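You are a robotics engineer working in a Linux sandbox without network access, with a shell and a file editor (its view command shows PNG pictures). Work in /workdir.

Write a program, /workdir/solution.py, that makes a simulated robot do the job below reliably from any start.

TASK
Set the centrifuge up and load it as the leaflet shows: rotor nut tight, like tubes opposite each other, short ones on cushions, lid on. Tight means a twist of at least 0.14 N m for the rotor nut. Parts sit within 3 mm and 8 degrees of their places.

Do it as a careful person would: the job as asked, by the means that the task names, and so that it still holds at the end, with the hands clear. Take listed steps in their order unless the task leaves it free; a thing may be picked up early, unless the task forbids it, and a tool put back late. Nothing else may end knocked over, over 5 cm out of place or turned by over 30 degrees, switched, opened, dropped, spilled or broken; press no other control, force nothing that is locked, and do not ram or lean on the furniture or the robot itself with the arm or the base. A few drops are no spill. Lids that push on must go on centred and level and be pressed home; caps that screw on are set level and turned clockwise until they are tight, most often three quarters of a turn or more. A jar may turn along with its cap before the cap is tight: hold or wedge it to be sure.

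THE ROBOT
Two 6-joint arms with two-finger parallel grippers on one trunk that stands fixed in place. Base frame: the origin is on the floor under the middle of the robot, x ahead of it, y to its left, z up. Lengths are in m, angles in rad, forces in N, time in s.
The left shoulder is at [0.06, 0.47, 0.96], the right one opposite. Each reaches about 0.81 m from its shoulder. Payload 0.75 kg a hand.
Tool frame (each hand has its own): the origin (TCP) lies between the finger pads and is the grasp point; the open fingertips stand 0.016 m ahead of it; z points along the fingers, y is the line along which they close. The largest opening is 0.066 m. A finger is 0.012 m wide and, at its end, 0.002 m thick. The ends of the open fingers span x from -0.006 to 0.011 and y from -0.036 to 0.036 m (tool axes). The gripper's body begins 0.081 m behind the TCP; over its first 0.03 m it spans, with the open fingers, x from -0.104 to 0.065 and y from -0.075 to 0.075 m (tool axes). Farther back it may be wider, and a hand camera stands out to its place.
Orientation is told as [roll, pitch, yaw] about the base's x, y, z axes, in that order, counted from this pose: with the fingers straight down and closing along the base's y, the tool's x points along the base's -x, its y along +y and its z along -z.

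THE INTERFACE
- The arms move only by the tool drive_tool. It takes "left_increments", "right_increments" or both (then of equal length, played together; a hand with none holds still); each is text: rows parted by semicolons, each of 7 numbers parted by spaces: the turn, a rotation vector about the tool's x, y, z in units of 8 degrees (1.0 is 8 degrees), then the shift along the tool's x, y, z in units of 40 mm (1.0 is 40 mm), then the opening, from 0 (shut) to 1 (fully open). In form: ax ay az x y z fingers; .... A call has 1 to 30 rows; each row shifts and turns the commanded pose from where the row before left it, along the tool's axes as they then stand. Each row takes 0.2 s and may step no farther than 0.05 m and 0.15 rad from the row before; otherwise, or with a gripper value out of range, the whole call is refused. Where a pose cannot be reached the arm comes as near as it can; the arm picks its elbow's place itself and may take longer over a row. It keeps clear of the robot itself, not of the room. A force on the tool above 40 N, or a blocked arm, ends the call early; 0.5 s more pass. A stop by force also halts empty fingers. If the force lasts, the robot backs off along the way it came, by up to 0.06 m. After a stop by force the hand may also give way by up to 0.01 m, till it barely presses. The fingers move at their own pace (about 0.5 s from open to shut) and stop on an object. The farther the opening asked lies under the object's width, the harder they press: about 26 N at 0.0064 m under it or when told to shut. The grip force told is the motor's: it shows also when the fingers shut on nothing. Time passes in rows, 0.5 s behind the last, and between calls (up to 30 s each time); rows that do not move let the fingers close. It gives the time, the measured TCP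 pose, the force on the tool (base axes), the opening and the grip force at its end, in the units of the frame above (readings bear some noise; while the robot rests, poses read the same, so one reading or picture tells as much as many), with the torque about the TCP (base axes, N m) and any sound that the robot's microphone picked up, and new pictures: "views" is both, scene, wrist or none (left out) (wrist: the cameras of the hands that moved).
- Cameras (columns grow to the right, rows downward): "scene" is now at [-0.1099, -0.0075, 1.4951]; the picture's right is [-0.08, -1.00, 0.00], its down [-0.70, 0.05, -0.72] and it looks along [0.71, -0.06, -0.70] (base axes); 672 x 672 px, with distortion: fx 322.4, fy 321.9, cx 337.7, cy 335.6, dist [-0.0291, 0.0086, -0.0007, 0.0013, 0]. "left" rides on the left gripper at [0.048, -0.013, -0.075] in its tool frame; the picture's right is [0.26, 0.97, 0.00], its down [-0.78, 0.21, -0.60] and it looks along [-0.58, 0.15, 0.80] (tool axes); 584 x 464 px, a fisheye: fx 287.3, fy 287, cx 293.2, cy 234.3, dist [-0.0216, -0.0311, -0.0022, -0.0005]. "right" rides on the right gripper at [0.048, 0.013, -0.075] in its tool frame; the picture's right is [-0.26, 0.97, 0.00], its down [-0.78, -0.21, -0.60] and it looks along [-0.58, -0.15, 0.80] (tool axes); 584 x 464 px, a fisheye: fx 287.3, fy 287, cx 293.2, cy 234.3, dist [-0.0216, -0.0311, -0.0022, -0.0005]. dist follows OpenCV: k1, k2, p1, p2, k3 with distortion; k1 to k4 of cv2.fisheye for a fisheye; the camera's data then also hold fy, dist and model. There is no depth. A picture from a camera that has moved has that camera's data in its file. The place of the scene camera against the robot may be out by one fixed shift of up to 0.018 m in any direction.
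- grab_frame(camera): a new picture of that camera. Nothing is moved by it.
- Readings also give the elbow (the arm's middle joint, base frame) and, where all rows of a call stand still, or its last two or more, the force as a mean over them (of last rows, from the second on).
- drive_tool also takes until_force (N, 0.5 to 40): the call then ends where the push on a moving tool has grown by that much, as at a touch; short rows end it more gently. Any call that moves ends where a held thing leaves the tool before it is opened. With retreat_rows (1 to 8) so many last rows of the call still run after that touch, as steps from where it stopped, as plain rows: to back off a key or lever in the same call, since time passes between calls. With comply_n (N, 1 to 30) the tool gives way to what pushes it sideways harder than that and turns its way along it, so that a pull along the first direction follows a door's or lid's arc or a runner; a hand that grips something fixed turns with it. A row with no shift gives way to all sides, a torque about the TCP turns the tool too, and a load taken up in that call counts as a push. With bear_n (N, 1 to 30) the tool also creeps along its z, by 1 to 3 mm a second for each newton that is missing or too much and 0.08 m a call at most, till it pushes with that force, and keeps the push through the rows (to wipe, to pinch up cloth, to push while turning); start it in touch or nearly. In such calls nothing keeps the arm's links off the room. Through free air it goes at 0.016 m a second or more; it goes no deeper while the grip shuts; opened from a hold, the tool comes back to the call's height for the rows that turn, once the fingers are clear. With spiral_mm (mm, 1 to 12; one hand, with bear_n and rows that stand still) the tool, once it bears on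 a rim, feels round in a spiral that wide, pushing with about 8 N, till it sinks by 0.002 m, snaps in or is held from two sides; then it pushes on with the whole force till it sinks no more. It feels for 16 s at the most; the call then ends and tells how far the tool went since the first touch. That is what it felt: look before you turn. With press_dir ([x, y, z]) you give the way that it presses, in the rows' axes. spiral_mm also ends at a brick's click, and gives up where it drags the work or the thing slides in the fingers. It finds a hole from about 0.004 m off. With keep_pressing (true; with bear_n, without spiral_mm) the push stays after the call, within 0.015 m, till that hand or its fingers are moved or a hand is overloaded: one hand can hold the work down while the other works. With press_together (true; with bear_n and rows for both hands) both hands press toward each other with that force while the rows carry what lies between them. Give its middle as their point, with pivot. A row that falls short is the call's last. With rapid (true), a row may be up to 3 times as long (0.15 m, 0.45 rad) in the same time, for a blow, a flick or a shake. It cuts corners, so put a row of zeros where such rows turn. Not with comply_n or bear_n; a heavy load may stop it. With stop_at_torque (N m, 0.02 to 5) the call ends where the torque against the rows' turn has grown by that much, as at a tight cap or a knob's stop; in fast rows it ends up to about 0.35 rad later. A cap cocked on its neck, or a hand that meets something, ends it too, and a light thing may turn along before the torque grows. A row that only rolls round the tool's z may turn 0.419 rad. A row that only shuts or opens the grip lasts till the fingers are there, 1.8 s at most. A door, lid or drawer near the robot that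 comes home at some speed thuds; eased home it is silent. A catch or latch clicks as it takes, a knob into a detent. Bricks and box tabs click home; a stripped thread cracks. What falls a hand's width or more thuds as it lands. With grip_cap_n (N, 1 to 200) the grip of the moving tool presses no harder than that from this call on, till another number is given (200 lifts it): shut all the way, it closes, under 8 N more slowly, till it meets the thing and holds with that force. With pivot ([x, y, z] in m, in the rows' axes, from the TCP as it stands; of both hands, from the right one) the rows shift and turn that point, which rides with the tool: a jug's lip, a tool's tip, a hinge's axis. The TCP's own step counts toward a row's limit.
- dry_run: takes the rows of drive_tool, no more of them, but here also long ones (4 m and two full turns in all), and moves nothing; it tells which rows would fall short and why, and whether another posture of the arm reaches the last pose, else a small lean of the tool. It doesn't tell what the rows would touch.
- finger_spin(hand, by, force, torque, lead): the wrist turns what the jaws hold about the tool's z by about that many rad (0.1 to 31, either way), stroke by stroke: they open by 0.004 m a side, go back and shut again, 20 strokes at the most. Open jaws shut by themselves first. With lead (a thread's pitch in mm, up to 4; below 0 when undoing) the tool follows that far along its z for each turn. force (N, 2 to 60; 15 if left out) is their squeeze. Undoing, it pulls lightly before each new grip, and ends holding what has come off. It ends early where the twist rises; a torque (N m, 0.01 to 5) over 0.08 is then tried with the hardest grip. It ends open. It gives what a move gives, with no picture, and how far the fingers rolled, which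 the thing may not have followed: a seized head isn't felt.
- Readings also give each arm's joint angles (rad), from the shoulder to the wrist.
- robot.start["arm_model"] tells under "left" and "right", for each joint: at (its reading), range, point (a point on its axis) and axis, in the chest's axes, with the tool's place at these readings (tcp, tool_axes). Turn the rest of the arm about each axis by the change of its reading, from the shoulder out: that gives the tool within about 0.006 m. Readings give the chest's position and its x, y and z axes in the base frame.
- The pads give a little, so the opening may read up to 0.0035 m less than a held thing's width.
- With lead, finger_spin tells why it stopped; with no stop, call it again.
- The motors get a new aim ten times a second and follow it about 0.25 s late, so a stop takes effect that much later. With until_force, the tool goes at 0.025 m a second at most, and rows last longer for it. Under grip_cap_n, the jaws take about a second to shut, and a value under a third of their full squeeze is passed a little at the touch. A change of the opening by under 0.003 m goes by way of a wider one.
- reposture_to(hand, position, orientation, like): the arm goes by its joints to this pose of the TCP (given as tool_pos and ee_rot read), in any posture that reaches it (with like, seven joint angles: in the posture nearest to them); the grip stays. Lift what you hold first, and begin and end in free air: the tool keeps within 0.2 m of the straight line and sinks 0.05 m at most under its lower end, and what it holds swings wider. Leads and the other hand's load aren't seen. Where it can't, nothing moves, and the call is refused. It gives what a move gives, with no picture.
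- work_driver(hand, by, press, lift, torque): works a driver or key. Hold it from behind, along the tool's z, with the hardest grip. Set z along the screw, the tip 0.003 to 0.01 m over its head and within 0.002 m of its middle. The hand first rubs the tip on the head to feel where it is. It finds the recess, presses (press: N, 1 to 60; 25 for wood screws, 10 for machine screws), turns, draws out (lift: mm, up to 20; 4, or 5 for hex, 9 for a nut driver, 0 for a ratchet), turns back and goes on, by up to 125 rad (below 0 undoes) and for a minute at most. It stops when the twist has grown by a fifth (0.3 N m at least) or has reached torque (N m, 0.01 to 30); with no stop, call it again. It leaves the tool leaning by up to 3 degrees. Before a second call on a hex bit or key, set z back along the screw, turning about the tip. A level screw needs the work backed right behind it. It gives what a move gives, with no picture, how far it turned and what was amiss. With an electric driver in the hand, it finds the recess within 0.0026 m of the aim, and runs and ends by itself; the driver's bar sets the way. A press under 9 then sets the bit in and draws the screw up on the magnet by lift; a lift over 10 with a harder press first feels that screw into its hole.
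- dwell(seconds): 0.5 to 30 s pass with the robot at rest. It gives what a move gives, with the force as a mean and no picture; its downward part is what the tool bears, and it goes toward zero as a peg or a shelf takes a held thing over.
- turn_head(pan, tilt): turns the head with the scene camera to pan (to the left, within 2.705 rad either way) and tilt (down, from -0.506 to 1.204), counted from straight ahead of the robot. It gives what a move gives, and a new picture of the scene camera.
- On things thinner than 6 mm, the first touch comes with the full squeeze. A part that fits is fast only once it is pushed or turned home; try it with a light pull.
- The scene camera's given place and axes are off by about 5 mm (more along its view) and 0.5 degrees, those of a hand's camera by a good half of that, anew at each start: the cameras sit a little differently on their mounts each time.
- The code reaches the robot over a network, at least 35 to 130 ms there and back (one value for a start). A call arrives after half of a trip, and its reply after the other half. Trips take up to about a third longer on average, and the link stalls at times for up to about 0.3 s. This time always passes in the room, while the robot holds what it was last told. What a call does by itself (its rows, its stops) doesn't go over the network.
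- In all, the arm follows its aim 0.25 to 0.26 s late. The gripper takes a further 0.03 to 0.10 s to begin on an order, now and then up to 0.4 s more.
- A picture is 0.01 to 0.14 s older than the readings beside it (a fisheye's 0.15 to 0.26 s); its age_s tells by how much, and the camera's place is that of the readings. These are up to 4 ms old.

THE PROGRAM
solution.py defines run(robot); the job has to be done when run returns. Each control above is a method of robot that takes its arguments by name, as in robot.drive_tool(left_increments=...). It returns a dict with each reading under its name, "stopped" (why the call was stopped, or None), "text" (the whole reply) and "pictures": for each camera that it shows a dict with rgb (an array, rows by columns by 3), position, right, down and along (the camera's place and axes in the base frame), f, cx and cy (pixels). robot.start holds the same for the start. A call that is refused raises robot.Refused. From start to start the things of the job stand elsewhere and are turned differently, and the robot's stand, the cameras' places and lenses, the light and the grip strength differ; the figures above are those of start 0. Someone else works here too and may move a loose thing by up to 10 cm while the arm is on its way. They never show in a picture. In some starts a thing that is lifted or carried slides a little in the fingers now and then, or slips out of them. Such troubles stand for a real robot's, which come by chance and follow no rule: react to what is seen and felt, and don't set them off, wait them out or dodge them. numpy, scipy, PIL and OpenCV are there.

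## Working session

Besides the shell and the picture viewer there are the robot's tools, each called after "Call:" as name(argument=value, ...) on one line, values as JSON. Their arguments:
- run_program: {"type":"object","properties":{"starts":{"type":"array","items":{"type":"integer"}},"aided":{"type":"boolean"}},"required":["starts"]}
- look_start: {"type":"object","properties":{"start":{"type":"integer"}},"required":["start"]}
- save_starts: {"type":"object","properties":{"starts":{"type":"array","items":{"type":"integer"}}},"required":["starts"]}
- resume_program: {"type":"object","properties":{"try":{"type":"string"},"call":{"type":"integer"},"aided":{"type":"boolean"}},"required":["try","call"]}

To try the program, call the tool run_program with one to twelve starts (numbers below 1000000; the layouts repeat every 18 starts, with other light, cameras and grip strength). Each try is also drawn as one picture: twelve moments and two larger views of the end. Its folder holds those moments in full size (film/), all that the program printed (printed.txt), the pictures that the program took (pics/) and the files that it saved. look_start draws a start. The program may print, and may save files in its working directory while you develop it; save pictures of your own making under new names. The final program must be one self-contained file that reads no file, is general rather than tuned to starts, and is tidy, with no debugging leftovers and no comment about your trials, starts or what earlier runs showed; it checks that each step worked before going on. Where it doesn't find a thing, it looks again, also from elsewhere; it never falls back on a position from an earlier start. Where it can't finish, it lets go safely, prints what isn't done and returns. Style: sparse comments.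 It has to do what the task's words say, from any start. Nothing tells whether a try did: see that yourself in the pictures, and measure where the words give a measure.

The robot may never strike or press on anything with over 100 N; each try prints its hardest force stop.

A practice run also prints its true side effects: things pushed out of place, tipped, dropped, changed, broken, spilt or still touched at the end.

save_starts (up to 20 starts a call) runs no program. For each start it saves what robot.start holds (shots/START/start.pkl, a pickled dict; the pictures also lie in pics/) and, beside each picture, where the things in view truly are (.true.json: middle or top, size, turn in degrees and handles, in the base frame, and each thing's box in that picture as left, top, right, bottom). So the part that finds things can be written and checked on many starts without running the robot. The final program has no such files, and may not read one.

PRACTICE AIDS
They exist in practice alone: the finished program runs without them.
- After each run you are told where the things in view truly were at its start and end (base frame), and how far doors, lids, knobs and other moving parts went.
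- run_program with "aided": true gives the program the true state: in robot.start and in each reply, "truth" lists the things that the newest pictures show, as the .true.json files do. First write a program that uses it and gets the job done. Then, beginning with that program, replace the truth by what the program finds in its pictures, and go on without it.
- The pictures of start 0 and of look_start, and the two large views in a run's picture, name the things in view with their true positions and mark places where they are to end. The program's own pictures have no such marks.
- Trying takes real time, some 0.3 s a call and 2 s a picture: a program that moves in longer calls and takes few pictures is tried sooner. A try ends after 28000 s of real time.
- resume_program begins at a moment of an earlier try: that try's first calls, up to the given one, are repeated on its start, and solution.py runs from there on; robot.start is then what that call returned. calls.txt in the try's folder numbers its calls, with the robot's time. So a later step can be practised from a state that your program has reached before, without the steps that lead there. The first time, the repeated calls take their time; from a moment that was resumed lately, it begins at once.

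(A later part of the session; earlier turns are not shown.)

```bash
cd /workdir; wc -l src/*.py dev/dbg.py dev/rec.py; cat mk.sh; cat src/p1_geom.py src/p2_vision.py
```

```text
   137 src/p1_geom.py
   260 src/p2_vision.py
   220 src/p3_things.py
   204 src/p4_arm.py
   133 src/p5_bench.py
   245 src/p6_plan.py
   264 src/p7_see.py
   232 src/p8_job.py
   213 src/p9_job.py
    38 dev/dbg.py
    73 dev/rec.py
  2019 total
#!/bin/bash
cd /workdir; cat src/p*.py dev/dbg.py dev/rec.py $@ > solution.py; python3 -m py_compile solution.py && python3 -m pyflakes solution.py 2>/dev/null | head
"""Sets up and loads a bench centrifuge with two arms and their hand cameras.

Poses are 4x4 matrices in the base frame. A part's origin is the middle of its foot, its z runs up its axis.
"""
import copy
import itertools

import cv2
import numpy as np
from scipy.optimize import least_squares, linear_sum_assignment
from scipy.spatial.distance import cdist
from scipy.spatial.transform import Rotation

MM = 0.001
DEG = np.pi / 180
TABLE = 0.74
UP = np.array([0.0, 0.0, 1.0])


class Trouble(Exception):
    """A step that did not work out."""


# ---------------------------------------------------------------- poses

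def move(x, y=None, z=None):
    v = np.asarray(x, float) if y is None else np.stack(np.broadcast_arrays(x, y, z), -1)
    T = np.tile(np.eye(4), v.shape[:-1] + (1, 1))
    T[..., :3, 3] = v
    return T


def turn(i, j, angle):
    T = np.tile(np.eye(4), np.shape(angle) + (1, 1))
    T[..., i, i] = T[..., j, j] = np.cos(angle)
    T[..., j, i] = np.sin(angle)
    T[..., i, j] = -T[..., j, i]
    return T


def rx(angle):
    return turn(1, 2, angle)


def ry(angle):
    return turn(2, 0, angle)


def rz(angle):
    return turn(0, 1, angle)


def inv(T):
    return np.linalg.inv(T)


def pos(T):
    return T[..., :3, 3]


def axis(T):
    return T[..., :3, 2]


def norm(v):
    return np.linalg.norm(v, axis=-1)


def unit(v):
    return np.asarray(v, float) / (norm(v)[..., None] + 1e-12)


def wrap(angle, period=2 * np.pi):
    return (angle + period / 2) % period - period / 2


def carry(T, points):
    return np.asarray(points, float) @ np.swapaxes(T[..., :3, :3], -1, -2) + (T[..., None, :3, 3] if T.ndim > 2 else pos(T))


def twist(v):
    T = move(v[3:])
    T[:3, :3] = cv2.Rodrigues(np.array(v[:3], float))[0]
    return T


def untwist(T):
    return np.concatenate([Rotation.from_matrix(T[..., :3, :3]).as_rotvec(), pos(T)], -1)


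def heading(T):
    return np.arctan2(T[1, 0], T[0, 0])


def along(point, direction):
    """The pose at a point with its z along a direction and its y level."""
    d = unit(direction)
    return move(point) @ rz(np.arctan2(d[1], d[0])) @ ry(np.arccos(np.clip(d[2], -1, 1)))


def aim(azimuth, tilt):
    """Fingers pointing down, then tilted toward an azimuth; the hand camera is on the low side."""
    return rz(azimuth) @ ry(np.pi - np.asarray(tilt, float))


# ---------------------------------------------------------------- kinematics

SHOULDER = {'left': np.array([0.06, 0.47, 0.96]), 'right': np.array([0.06, -0.47, 0.96])}
MIRROR = {'left': -1, 'right': 1}
UPPER, FORE, HAND = np.array([0.05955, 0, 0.3]), 0.3, 0.1997
CRANK = np.arctan2(UPPER[0], UPPER[2])
LOW = np.array([-2.9, -1.7, CRANK + 0.1, -2.9, 0.15, -2.93])
HIGH = np.array([2.9, 1.19, 2.9, 2.9, 2.15, 2.93])


def forward(side, q):
    m, q = MIRROR[side], np.moveaxis(np.asarray(q, float), -1, 0)
    return (move(SHOULDER[side]) @ rz(m * q[0]) @ ry(q[1]) @ move(UPPER) @ ry(q[2]) @ move(0, 0, FORE)
            @ rz(m * q[3]) @ ry(q[4]) @ rz(m * q[5]) @ move(0, 0, HAND))


def inverse(side, T):
    """Joint angles for a pose; out of reach, the elbow's angle goes on falling below its limit."""
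    m, upper = MIRROR[side], norm(UPPER)
    d = pos(T) - HAND * axis(T) - SHOULDER[side]
    c = (norm(d) ** 2 - upper ** 2 - FORE ** 2) / (2 * upper * FORE)
    bend = np.arccos(np.clip(c, -1, 1))
    pan = np.arctan2(d[..., 1], d[..., 0])
    lift = (np.arctan2(norm(d[..., :2]), d[..., 2]) - CRANK
            - np.arctan2(FORE * np.sin(bend), upper + FORE * np.cos(bend)))
    W = ry(-lift - bend - CRANK) @ rz(-pan) @ T
    return np.stack([m * pan, lift, bend + CRANK - 5 * np.maximum(c - 1, 0), m * np.arctan2(W[..., 1, 2], W[..., 0, 2]),
                     np.arccos(np.clip(W[..., 2, 2], -1, 1)), m * np.arctan2(W[..., 2, 1], -W[..., 2, 0])], -1)


def slack(q):
    return np.minimum(q - LOW, HIGH - q).min(-1)


# ---------------------------------------------------------------- outlines
# An outline has a row for each point: place, direction of travel, and the mix of log colours that is higher on its left.

ANY, DARK = np.zeros(3), np.full(3, -1 / 3)
RED, BLUE, ORANGE = np.array([1, -1, 0]), np.array([-0.5, -0.5, 1]), np.array([1, 0, -1])
YELLOW, PURPLE, GREEN = np.array([0.5, 0.5, -1]), np.array([0.5, -1, 0.5]), np.array([-0.5, 1, -0.5])


def hoop(radius, z, count, colour):
    a = np.arange(count) * 2 * np.pi / count
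    c, s, o = np.cos(a), np.sin(a), np.zeros(count)
    return np.column_stack([radius * c, radius * s, o + z, -s, c, o, np.tile(colour, (count, 1))])


def line(a, b, count, colour):
    a, b, t = np.array(a, float), np.array(b, float), (np.arange(count)[:, None] + 0.5) / count
    return np.column_stack([a + t * (b - a), np.tile([*unit(b - a), *colour], (count, 1))])


def placed(T, outline):
    return np.column_stack([carry(T, outline[:, :3]), outline[:, 3:6] @ T[:3, :3].T, outline[:, 6:]])


def behind(points, eye, radius, z0, z1):
    """Which points an upright cylinder at the origin hides from the eye."""
    P = points[:, :3]
    d = eye - P
    t = (np.array([[z0], [z1]]) - P[:, 2]) / np.where(abs(d[:, 2]) < 1e-9, 1e-9, d[:, 2])
    enter, leave = np.clip(t.min(0), 0, 1), np.clip(t.max(0), 0, 1)
    nearest = np.clip(-(P[:, :2] * d[:, :2]).sum(1) / ((d[:, :2] ** 2).sum(1) + 1e-12), enter, leave)
    return (leave > enter) & (norm(P[:, :2] + nearest[:, None] * d[:, :2]) < radius)


def seen_through(points, eye, radius, z):
    P = points[:, :3]
    crossing = P + ((z - P[:, 2]) / (eye[2] - P[:, 2]))[:, None] * (eye - P)
    return norm(crossing[:, :2]) < radius


def cylinder(eye, radius, z0, z1, colour):
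    count = int(np.clip(radius / 0.0004, 20, 60))
    top, foot = hoop(radius, z1, count, colour), hoop(radius, z0, count, colour)
    foot[:, 3:6] *= -1
    rims = []
    for rim, faces_eye in ((top, eye[2] > z1), (foot, eye[2] < z0)):
        rim[:, 3:6] *= 1 if faces_eye else -1
        rims.append(rim[(rim[:, :2] @ eye[:2] < radius ** 2) == faces_eye])
    away = norm(eye[:2])
    if away > 1.3 * radius:
        for sign, za, zb in ((1, z0, z1), (-1, z1, z0)):
            a = np.arctan2(eye[1], eye[0]) + sign * np.arccos(radius / away)
            x, y = radius * np.cos(a), radius * np.sin(a)
            rims.append(line([x, y, za], [x, y, zb], int((z1 - z0) / 0.003) + 2, colour))
    return np.vstack(rims)


def stack(cylinders, marks=()):
    """The outline of cylinders on one axis, with rings marked on their top faces."""
    def outline(eye):
        found = []
        for i, piece in enumerate(cylinders):
            E = cylinder(eye, *piece)
            for radius, z0, z1, _ in cylinders[:i] + cylinders[i + 1:]:
                E = E[~behind(E, eye, radius + 0.3 * MM, z0 - 0.3 * MM, z1 + 0.3 * MM)]
            found.append(E)
        found += [hoop(radius, z, 20, colour) for radius, z, colour in marks if eye[2] - z > 0.35 * norm(eye)]
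        return np.vstack(found)
    return outline


# ---------------------------------------------------------------- pictures

class Blob:
    """The middle and the half axes of a convex patch in a picture."""

    def __init__(self, points):
        m = cv2.moments(cv2.convexHull(np.asarray(points, np.float32)))
        self.area = m['m00'] + 1e-9
        self.middle = np.array([m['m10'], m['m01']]) / self.area
        values, vectors = np.linalg.eigh(np.array([[m['mu20'], m['mu11']], [m['mu11'], m['mu02']]]) / self.area)
        self.axes = vectors * (2 * np.sqrt(abs(values))) @ vectors.T


class View:
    def __init__(self, picture, white=1.0):
        self.rgb = cv2.GaussianBlur(picture['rgb'].astype(np.float32) / np.float32(white), (0, 0), 0.7)
        self.size = np.array(self.rgb.shape[1::-1])
        self.fisheye, self.k = picture['model'] == 'fisheye', np.array(picture['dist'], float)
        self.f, self.c = np.array([picture['f'], picture['fy']]), np.array([picture['cx'], picture['cy']])
        u, _, vt = np.linalg.svd(np.column_stack([picture['right'], picture['down'], picture['along']]))
        self.T = move(picture['position'])
        self.T[:3, :3] = u @ vt
        self.blind = np.ones(self.rgb.shape[:2], np.uint8)
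        self.blind[3:-3, 3:-3] = 0
        if self.fisheye:
            rows, columns = np.indices(self.blind.shape)
            self.blind[np.hypot(columns - self.c[0], rows - self.c[1]) > 280] = 1
        self.slopes, self.patches = None, {}

    def lens(self, X):
        k = self.k
        if self.fisheye:
            r = np.hypot(X[..., 0], X[..., 1]) + 1e-12
            t = np.minimum(np.arctan2(r, X[..., 2]), 1.3)
            return X[..., :2] * (t * np.polyval([*k[::-1], 1], t * t) / r)[..., None] * self.f + self.c
        x, y = np.moveaxis(np.clip(X[..., :2] / np.maximum(X[..., 2:], 1e-3), -2, 2), -1, 0)
        r2 = x * x + y * y
        d = np.polyval([k[4], k[1], k[0], 1], r2)
        return np.stack([x * d + 2 * k[2] * x * y + k[3] * (r2 + 2 * x * x),
                         y * d + 2 * k[3] * x * y + k[2] * (r2 + 2 * y * y)], -1) * self.f + self.c

    def project(self, points):
        return self.lens((points - pos(self.T)) @ self.T[:3, :3])

    def ray(self, uv):
        m = (np.asarray(uv, float) - self.c) / self.f
        guess = m.copy()
        for _ in range(10):
            r = norm(guess)[..., None] + 1e-12
            X = np.concatenate([guess * np.sin(r) / r, np.cos(r)] if self.fisheye else [guess, r * 0 + 1], -1)
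            guess = guess + m - (self.lens(X) - self.c) / self.f
        return unit(X) @ self.T[:3, :3].T

    def on_level(self, uv, z):
        d = self.ray(uv)
        return pos(self.T) + d * ((z - self.T[2, 3]) / np.minimum(d[..., 2:], -1e-3))

    def at(self, image, uv):
        i = np.clip(np.rint(uv).astype(int), 0, self.size - 1)
        return image[i[..., 1], i[..., 0]]

    def paint(self, image, hulls, grow=0):
        for points in hulls:
            hull = cv2.convexHull(np.rint(self.project(points) * 8).astype(np.int32))
            cv2.fillConvexPoly(image, hull, 1, shift=3)
            if grow:
                cv2.polylines(image, [hull], True, 1, 2 * grow + 1, shift=3)
        return image

    def mask(self, hue):
        """Where the picture has a hue (in degrees from red toward blue) or, for None, is black."""
        log = np.log(self.rgb + 14)
        strength, angle = cv2.cartToPolar(log[..., 0] - log[..., 1], log[..., 2] - log[..., 1])
        if hue is None:
            grey, width = cv2.max(cv2.max(self.rgb[..., 0], self.rgb[..., 1]), self.rgb[..., 2]), 31 if self.fisheye else 7
            around = cv2.morphologyEx(cv2.resize(grey, None, fx=0.25, fy=0.25), cv2.MORPH_CLOSE, np.ones((width, width)))
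            grey = grey / np.clip(cv2.resize(around, tuple(self.size)), 1, 170)
            found = (grey < 0.5) & (strength < 0.3) & (self.blind == 0)
            labels = cv2.connectedComponents(found.astype(np.uint8))[1]
            return (np.bincount(labels[found & (grey < 0.36)], minlength=labels.max() + 1) > 1)[labels]
        return (np.cos(angle - hue * DEG) > np.cos(22 * DEG)) & (strength > (0.42 if hue > 90 else 0.27)) & (self.blind == 0)

    def blobs(self, hue):
        if hue not in self.patches:
            contours = cv2.findContours(self.mask(hue).astype(np.uint8), cv2.RETR_LIST, cv2.CHAIN_APPROX_SIMPLE)[0]
            self.patches[hue] = [Blob((c + [[0.4, 0], [-0.4, 0], [0, 0.4], [0, -0.4]]).reshape(-1, 2))
                                 for c in contours if cv2.contourArea(c, True) < -5]
        return self.patches[hue]

    def normals(self, E):
        uv = self.project(E[:, :3])
        t = unit(self.project(E[:, :3] + 1e-4 * E[:, 3:6]) - uv)
        return uv, np.column_stack([-t[:, 1], t[:, 0]])

    def outline(self, shape, T):
        E = placed(T, shape(carry(inv(T), pos(self.T))))
        return E[self.at(self.blind, self.project(E[:, :3])) == 0]

    def without(self, hulls):
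        """The same picture, blind where some things stand in the way."""
        view = copy.copy(self)
        view.blind, view.slopes, view.patches = self.paint(self.blind.copy(), hulls, 2), None, {}
        return view

    def snap(self, uv, normal, colour, span):
        """The offset along each normal to the nearest strong edge of the right kind, and whether there is one."""
        s = np.arange(-span - 2.5, span + 2.51, 0.5)
        where = (uv[:, None] + s[:, None] * normal[:, None]).astype(np.float32)
        rgb = cv2.remap(self.rgb, where, None, cv2.INTER_CUBIC, borderMode=cv2.BORDER_REPLICATE)
        log = np.log(np.maximum(rgb, 0) + 14)
        fall, s, i = log[:, :-2] - log[:, 2:], s[1:-1], np.arange(len(uv))
        fall = np.where(colour.any(1)[:, None], (fall * colour[:, None]).sum(2), abs(fall).mean(2))
        peak, inner = np.zeros_like(fall), fall[:, 3:-3]
        peak[:, 3:-3] = inner * ((inner >= fall[:, 4:-2]) & (inner >= fall[:, 2:-4]))
        j = np.clip((np.minimum(peak, 0.2) * np.exp(-0.75 * (s / span) ** 2)).argmax(1), 3, len(s) - 4)
        strong, steep = peak[i, j] > 0.03, norm(rgb[:, 2:] - rgb[:, :-2])
        j += np.stack([steep[i, j + k] for k in range(-2, 3)]).argmax(0) - 2
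        a, b, c = steep[i, j - 1], steep[i, j], steep[i, j + 1]
        offset = s[j] + 0.5 * np.clip(0.5 * (a - c) / np.minimum(a - 2 * b + c, -1e-6), -1, 1)
        return offset, strong & (self.at(self.blind, uv + offset[:, None] * normal) == 0)

    def agreement(self, E, motions):
        """How well an outline lies on blurred edges of the picture after each of many rigid motions."""
        if self.slopes is None:
            log = cv2.GaussianBlur(np.log(self.rgb + 14), (0, 0), 2.0 if self.fisheye else 1.2)
            self.slopes = np.stack(np.gradient(log, axis=(1, 0)), 2) * (self.blind == 0)[..., None, None]
        points = carry(motions, E[:, :3])
        uv = self.project(points)
        t = unit(self.project(points + 1e-4 * (carry(motions, E[:, 3:6]) - pos(motions)[:, None])) - uv)
        slope = self.at(self.slopes, uv)
        fall = slope[..., 0, :] * t[..., 1:] - slope[..., 1, :] * t[..., :1]
        fall = np.where(E[:, 6:].any(1), (fall * E[:, 6:]).sum(-1), abs(fall).mean(-1) * 0.6)
        return np.clip(fall, -0.04, 0.06).sum(1)


def grid(*ranges):
    """All twists made of the given values for the three turns and three shifts."""
    v = np.array(list(itertools.product(*map(np.atleast_1d, ranges))), float)
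    T = move(v[:, 3:])
    T[:, :3, :3] = Rotation.from_rotvec(v[:, :3]).as_matrix()
    return T


def steps(reach, step):
    return np.arange(-round(reach / step), round(reach / step) + 1) * step


def search(views, shape, T, twists, about=None):
    about = T if about is None else about
    if not views:
        return T
    motions = about @ twists @ inv(about)
    outlines = [view.outline(shape, T) for view in views]
    stride = 1 + sum(map(len, outlines)) // 130 if len(motions) > 2000 else 1
    score = np.concatenate([sum(view.agreement(E[::stride], motions[i:i + 1000]) for view, E in zip(views, outlines))
                            for i in range(0, len(motions), 1000)])
    return motions[score.argmax()] @ T


def fit(views, shape, T, sigma, about=None, spans=(6, 4, 3, 2, 2), prior=None):
    """Moves a shape onto the edges in the pictures. Returns its pose and the share of its outline that was matched."""
    prior = T if prior is None else prior
    about = prior if about is None else about
    sigma, rest = np.maximum(sigma, 1e-6), inv(about) @ prior
    x, matched = untwist(inv(about) @ T @ inv(rest)), 0.0
    for span in spans:
        T = about @ twist(x) @ rest
        nudges = np.array([about @ twist(x + d) @ rest @ inv(T) for d in 1e-5 * np.eye(6)])
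        J, r, visible = [np.zeros((0, 6))], [np.zeros(0)], 0
        for view in views:
            E = view.outline(shape, T)
            if len(E):
                uv, normal = view.normals(E)
                offset, found = view.snap(uv, normal, E[:, 6:], span)
                J.append(((view.project(carry(nudges, E[:, :3])) - uv) * normal).sum(2).T[found] / 1e-5)
                r.append(offset[found])
                visible += len(E)
        J, r, d = np.vstack(J), np.concatenate(r), np.zeros(6)
        for k in range(6):
            w = 4 / (1 + ((J @ d - r) / max(0.7, span / (1 + k / 2))) ** 2) ** 2
            d = np.linalg.solve(J.T @ (J * w[:, None]) + np.diag(sigma ** -2), J.T @ (w * r) - x / sigma ** 2)
        x = x + d
        matched = (abs(J @ d - r) < 1).sum() / max(visible, 15)
    return about @ twist(x) @ rest, matched


def spread(turns, shifts):
    return np.concatenate([np.broadcast_to(turns, 3) * DEG, np.broadcast_to(shifts, 3) * MM])
```

```bash
cd /workdir; cat src/p3_things.py src/p4_arm.py
```

```text
# ---------------------------------------------------------------- the hand

STROKE, PAD = 0.066, np.array([0.0037, 0, 0.0115])
# Sections of a finger, in mm: z, the span of x, and the span of y counted outward from half the opening.
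FINGER = np.array([[16.5, -1, 8.5, -0.6, 1.5], [0, -7, 12, 1, 8.6], [-18, -13.5, 15.5, 2.8, 16.3], [-36, -20, 19, 4.5, 24],
                   [-48, -24.5, 28, 5, 28], [-57, -27, 27, 6, 28], [-81, -22, 22, 6, 28]]) * MM
FINGER_EDGES = np.array([[[-2.2, -0.25, 12.0], [-24.9, 6.0, -50.8]], [[3.05, -0.63, 15.34], [0.09, -0.61, 15.48]],
                         [[15.5, 17.0, -19.4], [8.57, 2.24, 15.2]], [[0.51, 1.87, -7.15], [-14.0, 5.8, -47.5]],
                         [[6.53, 3.76, -23.7], [3.19, 1.79, -5.76]]]) * MM


def finger_outline(eye):
    found = []
    for sign in (1, -1):
        for (a, b), count in zip((FINGER_EDGES + [0, STROKE / 2, 0]) * [1, sign, 1], (20, 5, 16, 14, 10)):
            found.append(line(a, b, count, sign * DARK))
    return np.vstack(found)


def finger_hulls(opening):
    corners = np.array([[[x, y + opening / 2, z] for x in (x0, x1) for y in (y0, y1)] for z, x0, x1, y0, y1 in FINGER])
    return [corners[i:i + 2].reshape(-1, 3) * [1, sign, 1] for i in range(len(FINGER) - 1) for sign in (1, -1)]


def body_boxes(side):
    y = 14.5 * MIRROR[side]
    return np.array([[[-24, -75, -111], [24, 75, -81]], [[24, y - 12, -98], [67, y + 12, -71]],
                     [[-104, -32, -145], [-50, 32, -103]], [[-50, -24, -145], [34, 24, -111]],
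                     [[-36, -36, -235], [36, 36, -145]]]) * MM


def hand_hulls(side, opening):
    return finger_hulls(opening) + [np.array(list(itertools.product(*box.T))) for box in body_boxes(side)]


def hand_points(side, opening):
    """Points on the hand's surface, closer together toward the fingertips."""
    found = []
    for z in np.array([16.5, 11, 4, -4, -13, -23, -34, -46, -58, -70]) * MM:
        x0, x1, y0, y1 = (np.interp(-z, -FINGER[:, 0], column) for column in FINGER.T[1:])
        found += [[x, sign * (y + opening / 2), z] for x in np.linspace(x0, x1, int((x1 - x0) / 0.012) + 3)
                  for y in (y0, y1) for sign in (1, -1)]
    for low, high in body_boxes(side):
        P = np.array(list(itertools.product(*(np.linspace(a, b, int((b - a) / 0.022) + 2) for a, b in zip(low, high)))))
        found += list(P[((P == low) | (P == high)).any(1)])
    return np.array(found)


# ---------------------------------------------------------------- the centrifuge, from its spindle's axis at the table

DECK, LEDGE, BOWL_FLOOR, BASE_TOP, SHAFT_TOP, STUD_TOP = 0.1007, 0.0944, 0.0308, 0.0418, 0.088, 0.108
RECESS, BOWL, BASE = 0.1052, 0.0969, 0.0236
BODY_MIDDLE, BODY_HALF = np.array([-0.025, 0]), np.array([0.145, 0.12])
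BODY_CORNERS = np.array(list(itertools.product(*zip(BODY_MIDDLE - BODY_HALF, BODY_MIDDLE + BODY_HALF), (0, DECK))))


def rim_outline(eye):
    recess, ledge = hoop(RECESS, DECK, 90, DARK), hoop(BOWL, LEDGE, 90, DARK)
    return np.vstack([recess[recess[:, :2] @ eye[:2] < 0.9 * RECESS ** 2],
                      ledge[(ledge[:, :2] @ eye[:2] < 0.9 * BOWL ** 2) & seen_through(ledge, eye, RECESS - 2 * MM, DECK)]])


def label_outline(eye):
    corners = [[x, y, DECK] for x, y in ((-0.158, -0.1047), (-0.1184, -0.1047), (-0.1184, 0.1047), (-0.158, 0.1047))]
    return np.vstack([line(corners[i], corners[(i + 1) % 4], (8, 30)[i % 2], DARK) for i in range(4)])


def machine_outline(eye):
    inside = np.vstack([hoop(BOWL, BOWL_FLOOR, 90, -DARK), cylinder(eye, BASE, BOWL_FLOOR, BASE_TOP, DARK)])
    inside = inside[seen_through(inside, eye, RECESS - 2 * MM, DECK) & seen_through(inside, eye, BOWL - 2 * MM, LEDGE)]
    return np.vstack([rim_outline(eye), label_outline(eye), inside])


def machine_gap(P):
    r, z = norm(P[:, :2]), P[:, 2]
    body = box_gap(*(abs(P[:, :2] - BODY_MIDDLE) - BODY_HALF).T, z - DECK)
    hollow = np.minimum(box_gap(r - BOWL, BOWL_FLOOR - z), box_gap(r - RECESS, LEDGE - z))
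    spindle = [box_gap(r - radius, z - top) for radius, top in ((BASE, BASE_TOP), (0.0064, SHAFT_TOP), (0.003, STUD_TOP))]
    return np.min([np.maximum(body, -hollow), *spindle], 0)


# ---------------------------------------------------------------- the leaflet, from the middle of its lower edge

CARD_HALF, CARD_HEIGHT, CARD_LEAN = 0.21, 0.312, ry(20 * DEG)


def leaflet_outline(eye):
    corners = carry(CARD_LEAN, [[0, y * CARD_HALF, z * CARD_HEIGHT] for y, z in ((-1, 0), (-1, 1), (1, 1), (1, 0))])
    return np.vstack([line(corners[i], corners[(i + 1) % 4], 25, ORANGE if i == 3 else -DARK) for i in range(4)])


def leaflet_gap(P):
    x, y, z = (P @ CARD_LEAN[:3, :3]).T
    return box_gap(-x, abs(y) - CARD_HALF, z - CARD_HEIGHT)


# ---------------------------------------------------------------- the rotor, with a hole on its x axis

HUB, HUB_TOP, LEAN = 0.0185, 0.040, 30 * DEG
MOUTH = move(0.0519, 0, 0.0363) @ ry(-LEAN)


def rotor_outline(eye):
    def side(point):
        return point * [1, 0, 1] - [0, point[0] * np.tan(30 * DEG), 0], point + [0, point[0] * np.tan(30 * DEG), 0]

    crest, skirt = carry(MOUTH, [[0.0196, 0, 0], [0.0196, 0, -0.014]])
    found = [hoop(HUB, HUB_TOP, 36, ANY)]
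    for k in range(6):
        facet = rz(k * 60 * DEG)
        local = carry(inv(facet), eye)
        x, _, z = carry(inv(MOUTH), local)
        pieces = [line(*side(np.array([0.0059, 0, HUB_TOP])), 3, ANY)]
        if x > 0.0196:
            pieces.append(line(*side(skirt), 14, BLUE))
        elif z > 0.01:
            pieces.append(line(*side(crest), 14, BLUE))
        if z > 0.35 * norm(local - pos(MOUTH)):
            hole = placed(MOUTH, hoop(0.0102, 0, 24, ANY))
            pieces.append(hole[~behind(hole, local, HUB + MM, 0.02, HUB_TOP)])
        found.append(placed(facet, np.vstack(pieces)))
    return np.vstack(found)


def rotor_gap(P):
    r, z = norm(P[:, :2]), P[:, 2]
    out = np.max(abs(P[:, :2] @ [[1, 0.5, -0.5], [0, 0.866, 0.866]]), 1)
    funnel = np.maximum((z - MOUTH[2, 3] - (out - MOUTH[0, 3]) * np.tan(LEAN)) * np.cos(LEAN), z - 0.046)
    return np.minimum(np.max([funnel, out - 0.076, -z], 0), np.max([r - HUB, z - HUB_TOP, -z], 0))


# ---------------------------------------------------------------- the trays

TRAY_HALF, TRAY_FLOOR, TRAY_RIM, HOLDER_TOP = np.array([0.155, 0.125]), 0.004, 0.010, 0.028
HOLDERS = [move(0.128, y, 0) for y in np.linspace(-0.1, 0.1, 6)]


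def tray_outline(eye):
    corners = [[x * TRAY_HALF[0], y * TRAY_HALF[1], TRAY_RIM] for x, y in ((-1, -1), (1, -1), (1, 1), (-1, 1))]
    return np.vstack([line(corners[i], corners[(i + 1) % 4], 25, ORANGE) for i in range(4)]
                     + [placed(T, hoop(0.01, HOLDER_TOP, 8, ANY)) for T in HOLDERS])


def tray_gap(P):
    rim = box_gap(abs((abs(P[:, :2]) - TRAY_HALF).max(1) + 2 * MM) - 2 * MM, P[:, 2] - TRAY_RIM)
    off = np.hypot(P[:, 0] - HOLDERS[0][0, 3], P[:, 1] - np.clip(P[:, 1] - wrap(P[:, 1] - 0.02, 0.04), -0.1, 0.1))
    return np.minimum(rim, box_gap(off - 0.0133, P[:, 2] - HOLDER_TOP))


def box_gap(*beyond):
    return norm(np.maximum(np.stack(beyond, -1), 0)) + np.minimum(np.max(beyond, 0), 0)


# ---------------------------------------------------------------- the parts

class Kind:
    """A sort of part: cylinders (radius, bottom, top, colour), and where the fingers take it (height, radius)."""

    def __init__(self, name, count, hue, cylinders, grip, marks=(), outline=None, lies=False):
        self.name, self.count, self.hue, self.cylinders, self.lies = name, count, hue, cylinders, lies
        self.grip_height, self.grip_radius = grip
        self.outline = outline or stack(cylinders, marks)
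        self.radius, self.length = max(c[0] for c in cylinders), max(c[2] for c in cylinders)
        self.hulls = [np.vstack([hoop(r, z, 12, ANY)[:, :3] for z in (z0, z1)]) for r, z0, z1, _ in cylinders]
        self.patch = np.vstack([hull for hull, c in zip(self.hulls, cylinders) if c[3].any()])
        self.middle = np.array([0, 0, (self.patch[:, 2].min() + self.patch[:, 2].max()) / 2])

    def gap(self, P):
        if self is ROTOR:
            return rotor_gap(P)
        r, z = norm(P[:, :2]), P[:, 2]
        return np.min([box_gap(r - radius, z - z1, z0 - z) for radius, z0, z1, _ in self.cylinders], 0)


def tube(name, hue, colour, length):
    cylinders = [(0.006, 0.004, length - 0.016, ANY), (0.0079, length - 0.016, length, colour)]
    return Kind(name, 2, hue, cylinders, (length - 0.007, 0.0079), lies=True)


KNOB = [(0.0100, 0.035, 0.0465, ANY), (0.0158, 0.0465, 0.060, DARK)]


def lid_outline(eye):
    rims = np.vstack([hoop(0.1034, 0.035, 70, ANY), hoop(0.1024, 0, 70, ANY)])
    return np.vstack([stack(KNOB)(eye), rims[~behind(rims, eye, 0.018, 0.035, 0.062)]])


RING = Kind('damper ring', 1, -41, [(0.0177, 0, 0.010, ORANGE)], (0.006, 0.0177), [(0.0077, 0.010, ANY)])
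ROTOR = Kind('rotor', 1, 120, [(0.080, 0.032, 0.048, BLUE)], (0.034, HUB), outline=rotor_outline)
NUT = Kind('rotor nut', 1, None, [(0.0141, 0.0035, 0.0165, DARK)], (0.011, 0.0141),
           [(0.0078, 0.0175, ORANGE), (0.0034, 0.0175, DARK)])
SLEEVE = Kind('sleeve', 6, 4, [(0.0087, 0, 0.0585, RED), (0.0116, 0.0585, 0.066, RED)], (0.062, 0.0116),
              [(0.008, 0.066, DARK)], lies=True)
CUSHION = Kind('cushion', 2, None, [(0.0064, 0.0004, 0.0197, DARK)], (0.017, 0.0064), lies=True)
GREEN_TUBE = tube('green tube', -148, GREEN, 0.0627)
PURPLE_TUBE = tube('purple tube', 57, PURPLE, 0.0827)
YELLOW_TUBE = tube('yellow tube', -84, YELLOW, 0.0827)
LID = Kind('lid', 1, None, [(0.1034, 0, 0.035, ANY)] + KNOB, (0.054, 0.0158), outline=lid_outline)
KINDS = [ROTOR, SLEEVE, RING, LID, NUT, YELLOW_TUBE, PURPLE_TUBE, GREEN_TUBE, CUSHION]


def collar_outline(eye):
    E = SLEEVE.outline(eye)
    return E[E[:, 2] > 0.06]


class Part:
    def __init__(self, kind, T):
        self.kind, self.T, self.seated = kind, T, False

    def middle(self):
        return carry(self.T, self.kind.middle)

    def lying(self):
        return axis(self.T)[2] < 0.7

    def hulls(self):
        return [carry(self.T, hull) for hull in self.kind.hulls]


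# ---------------------------------------------------------------- an arm

# What the readings miss: joint offsets, the joints' give under gravity, the fingers' place on the wrist, the shoulder's.
ERROR_SPREAD = np.concatenate([[0.04] * 6, [0.03] * 6, spread(0.5, 1.5), [3 * MM] * 3])


def gravity(side, q):
    m = MIRROR[side]
    upper, fore = np.sin(q[..., 1] + CRANK), np.sin(q[..., 1] + q[..., 2])
    elbow = rz(m * q[..., 0]) @ ry(q[..., 1] + q[..., 2])
    moment = np.cross(axis(forward(side, q)), -UP)
    pitch, roll, bend = ((moment * a).sum(-1) for a in (elbow[..., :3, 1], m * axis(elbow), (elbow @ rz(m * q[..., 3]))[..., :3, 1]))
    return np.stack([0 * fore, 0.55 * upper + 0.35 * fore + 0.1 * pitch, 0.75 * fore + 0.25 * pitch, roll, bend, 0 * fore], -1)


def true_pose(side, q, errors):
    return move(errors[18:]) @ forward(side, q + errors[:6] + errors[6:12] * gravity(side, q)) @ twist(errors[12:18])


SAG = np.array([0, -1.9, -0.4, -0.3, -0.3, 0]) * DEG
PLAY = np.array([0.2, 1.1, 0.4, 0.15, 0.22, 0.12]) * DEG


def rates(pose, q):
    """How a pose turns and shifts, in its own axes, with each joint."""
    T = pose(q + 1e-6 * np.eye(7, 6, -1))
    return untwist(inv(T[0]) @ T[1:]).T / 1e-6


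class Arm:
    def __init__(self, robot, side):
        self.robot, self.side, self.twin = robot, side, None
        self.errors, self.fix, self.sightings = np.zeros(21), np.eye(4), []
        self.grip, self.held, self.hold, self.source, self.white = 1.0, None, None, None, 1.0
        self.read(robot.start)
        self.order, self.taut, self.bias = self.q.copy(), np.zeros(6), np.zeros(6)
        self.told_mount = self.mount = inv(forward(side, self.q)) @ View(robot.start['pictures'][side]).T

    def read(self, reply):
        side, T = self.side, move(reply[self.side + '_tool_pos'])
        T[:3, :3] = Rotation.from_euler('xyz', reply[side + '_ee_rot']).as_matrix()
        q = np.delete(reply[side + '_joint angles'], 2)
        J = rates(lambda q: forward(side, q), q) / spread(0.04, 0.1)[:, None]
        miss = untwist(inv(forward(side, q)) @ T @ ry(np.pi)) / spread(0.04, 0.1)
        self.q = q + np.linalg.solve(J.T @ J + np.eye(6) / (0.04 * DEG) ** 2, J.T @ miss)
        self.opening, self.force = reply[side + '_opening'], np.array(reply[side + '_ft_force'])
        self.torque = np.array(reply[side + '_wrist_torque'])
        if self.held:
            self.held.T = self.pose() @ self.hold

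    def pose(self, q=None):
        return self.fix @ true_pose(self.side, self.q if q is None else q, self.errors)

    def correct(self, motion):
        self.fix = motion @ self.fix
        if self.held:
            self.held.T = self.pose() @ self.hold

    def joints(self, T):
        e = self.errors
        q = ideal = inverse(self.side, move(-e[18:]) @ inv(self.fix) @ T @ inv(twist(e[12:18])))
        for _ in range(2):
            q = ideal - e[:6] - e[6:12] * gravity(self.side, q)
        q[..., 2] = np.where(ideal[..., 2] < CRANK + 0.05, np.minimum(q[..., 2], ideal[..., 2]), q[..., 2])
        return q

    def forearm(self, q):
        elbow = move(SHOULDER[self.side]) @ rz(MIRROR[self.side] * q[..., 0]) @ ry(q[..., 1]) @ move(UPPER)
        return carry(elbow @ ry(q[..., 2]), np.linspace([0, 0, 0], [0, 0, FORE], 7))

    def hulls(self):
        cube = np.array(list(itertools.product((-0.035, 0.035), repeat=3)))
        return ([carry(self.pose(), hull) for hull in hand_hulls(self.side, self.opening)]
                + [(self.forearm(self.q)[:, None] + cube).reshape(-1, 3)])

    def look(self):
        view = View(self.robot.grab_frame(camera=self.side)['pictures'][self.side], self.white)
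        self.q = inverse(self.side, view.T @ inv(self.told_mount))
        view.T = self.mount
        view.paint(view.blind, finger_hulls(self.opening), 2)
        view.arm, view.T = self, self.pose() @ self.mount
        return view

    def find_mount(self):
        """Finds the camera's place on the hand from the open fingers' edges."""
        view = View(self.robot.grab_frame(camera=self.side)['pictures'][self.side])
        view.T, shifts = self.told_mount, steps(9 * MM, MM)
        T = search([view], finger_outline, np.eye(4), grid(0, 0, 0, shifts, shifts, shifts))
        T, matched = fit([view], finger_outline, T, spread(0.25, 3), about=view.T, prior=np.eye(4))
        self.mount = inv(T) @ self.told_mount
        return matched

    def call(self, control, **arguments):
        reply = getattr(self.robot, control)(**arguments)
        for arm in (self, self.twin):
            arm.read(reply)
            arm.order = arm.q if reply['stopped'] else arm.order
        return reply

    def carry_on(self, stopped):
        """Takes up the commands again after a stop, and checks that the fingers still hold their part."""
        if stopped:
            for arm in (self, self.twin):
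                arm.reposture(arm.q)
        if self.held and self.opening < self.held.kind.grip_radius:
            raise Trouble('the %s slipped out of the fingers' % self.held.kind.name)
        return stopped

    def drive(self, rows, **options):
        """Plays rows of turns and shifts. Returns why the arm stopped early, or None."""
        text = '; '.join(' '.join('%.6f' % v for v in (*row / np.repeat([8 * DEG, 0.04], 3), self.grip)) for row in rows)
        reply = self.call('drive_tool', **{self.side + '_increments': text}, **options)
        stopped = reply['stopped'] or ('out of reach' if 'out of reach' in reply['text'] else None)
        if stopped or 'sound' in reply['text'] or 'bear_n' in options: note('TEXT', self.side, stopped, [l for l in reply['text'].split('\n') if not l.startswith(('left', 'right', 'chest', 'head', 'clock'))], self.force)  #D
        return self.carry_on(stopped or 'bear_n' in options)

    def send(self, orders):
        """Plays commanded joint angles, one to a row."""
        for i in range(0, len(orders), 30):
            T = forward(self.side, np.vstack([self.order, *orders[i:i + 30]]))
            rows = untwist(inv(T[:-1]) @ T[1:])
            self.order = orders[i:i + 30][-1]
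            stopped = self.drive(rows, rapid=bool((norm(rows[:, :3]) > 0.145).any() or (norm(rows[:, 3:]) > 0.048).any()))
            if stopped:
                return stopped
        return None

    def lead(self, q):
        """How far the command must lie ahead of the joints for their sag, their friction and the load."""
        return SAG * gravity(self.side, q) + self.taut * PLAY + self.bias

    def reposture(self, q):
        """Gives the arm its command outright, which is more exact than rows are."""
        self.taut = np.sign(np.round((q - self.q) / (0.06 * DEG)))
        order = np.clip(q + self.lead(q), LOW - 0.03, HIGH + 0.03)
        T = forward(self.side, order) @ ry(np.pi)
        try:
            reply = self.call('reposture_to', hand=self.side, position=pos(T).tolist(), like=np.insert(order, 2, 0).tolist(),
                              orientation=Rotation.from_matrix(T[:3, :3]).as_euler('xyz').tolist())
        except self.robot.Refused as refusal:
            note('REFUSED', refusal)  #D
            return None if q is self.q else self.send(list(np.linspace(self.order, order, 4)[1:]))
        self.order = self.order if reply['stopped'] else order
        if reply['stopped'] or 'sound' in reply['text']: note('TEXT', self.side, reply['stopped'], [l for l in reply['text'].split('\n') if not l.startswith(('left', 'right', 'chest', 'head', 'clock'))], self.force)  #D
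        return reply['stopped']

    def slacken(self):
        self.bias = np.zeros(6)
        self.reposture(self.q)

    def bear(self, direction, force, **options):
        self.drive(np.zeros((1 if options else 15, 6)), bear_n=force, press_dir=(direction @ self.pose()[:3, :3]).tolist(), **options)

    def follow(self, path, speed=1.0):
        """Goes through joint angles, easing in and out, and leads each joint by its sag and its friction."""
        orders = [self.order]
        for a, b in zip([self.q, *path], path):
            moving = abs(b - a) > 0.05 * DEG
            self.taut, before = np.where(moving, np.sign(b - a), self.taut), self.taut
            orders.append(np.where(moving & (self.taut != before), a + self.lead(b) - 0.2 * self.taut * PLAY, orders[-1]))
            orders.append(np.where(moving, b + self.lead(b), orders[-1]))
        fine = np.vstack([orders[0]] + [np.linspace(a, b, 5)[1:] for a, b in zip(orders, orders[1:])])
        T = forward(self.side, fine)
        d = untwist(inv(T[:-1]) @ T[1:])
        effort = np.max([norm(d[:, :3]) / 0.125, norm(d[:, 3:]) / 0.04, abs(np.diff(fine, axis=0)).max(1) / 0.14], 0)
        effort = np.concatenate([[0], np.cumsum(effort / np.tile(np.repeat([1, speed], 4), len(path)) + 1e-9)])
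        count = int(np.ceil(effort[-1]))
        pace = np.ones(count) if count < 4 else np.concatenate([[0.4, 0.8], np.ones(count - 2), [0.65, 0.3]])
        marks = np.cumsum(pace) / pace.sum() * effort[-1]
        rows = list(np.column_stack([np.interp(marks, effort, column) for column in fine.T]))
        return self.send(rows + rows[-1:])

    def glide(self, *poses, speed=0.6):
        """Takes the tool along straight lines."""
        way = [self.pose()]
        for T in poses:
            start, step = way[-1], untwist(inv(way[-1]) @ T)
            way += [start @ twist(step * s) for s in np.linspace(0, 1, int(norm(step[3:]) / 0.02 + norm(step[:3]) / 0.2) + 2)[1:]]
        path = np.clip(self.joints(np.array(way[1:])), LOW, HIGH)
        if not self.follow(path, speed):
            self.bias = self.bias + 0.5 * np.clip(path[-1] - self.q, -DEG, DEG)

    def nudge(self, T, gain=0.35):
        """One small step to a tool pose; what the joints fall short is added to their lead."""
        q = np.clip(self.joints(T), LOW, HIGH)
        stopped = self.carry_on(self.reposture(q))
        self.bias = self.bias + gain * (q - self.q)
        return stopped

    def settle(self, goal, leeway, stride=0.012):
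        """Nudges the tool down to a pose, till the pads are within some leeway of theirs."""
        for attempt in range(8):
            miss = untwist(inv(goal @ move(PAD)) @ self.pose() @ move(PAD))
            note('   settle', six(twist(miss)), self.force)  #D
            if norm(miss / leeway) < 1.2 + 0.2 * attempt:
                break
            above = self.pose()[2, 3] - goal[2, 3]
            self.nudge(move(max(above - stride, 0) * UP) @ goal)

    def jaws(self, opening):
        self.grip = float(np.clip(opening / STROKE, 0, 1))
        return self.send([self.order] * 2)
```

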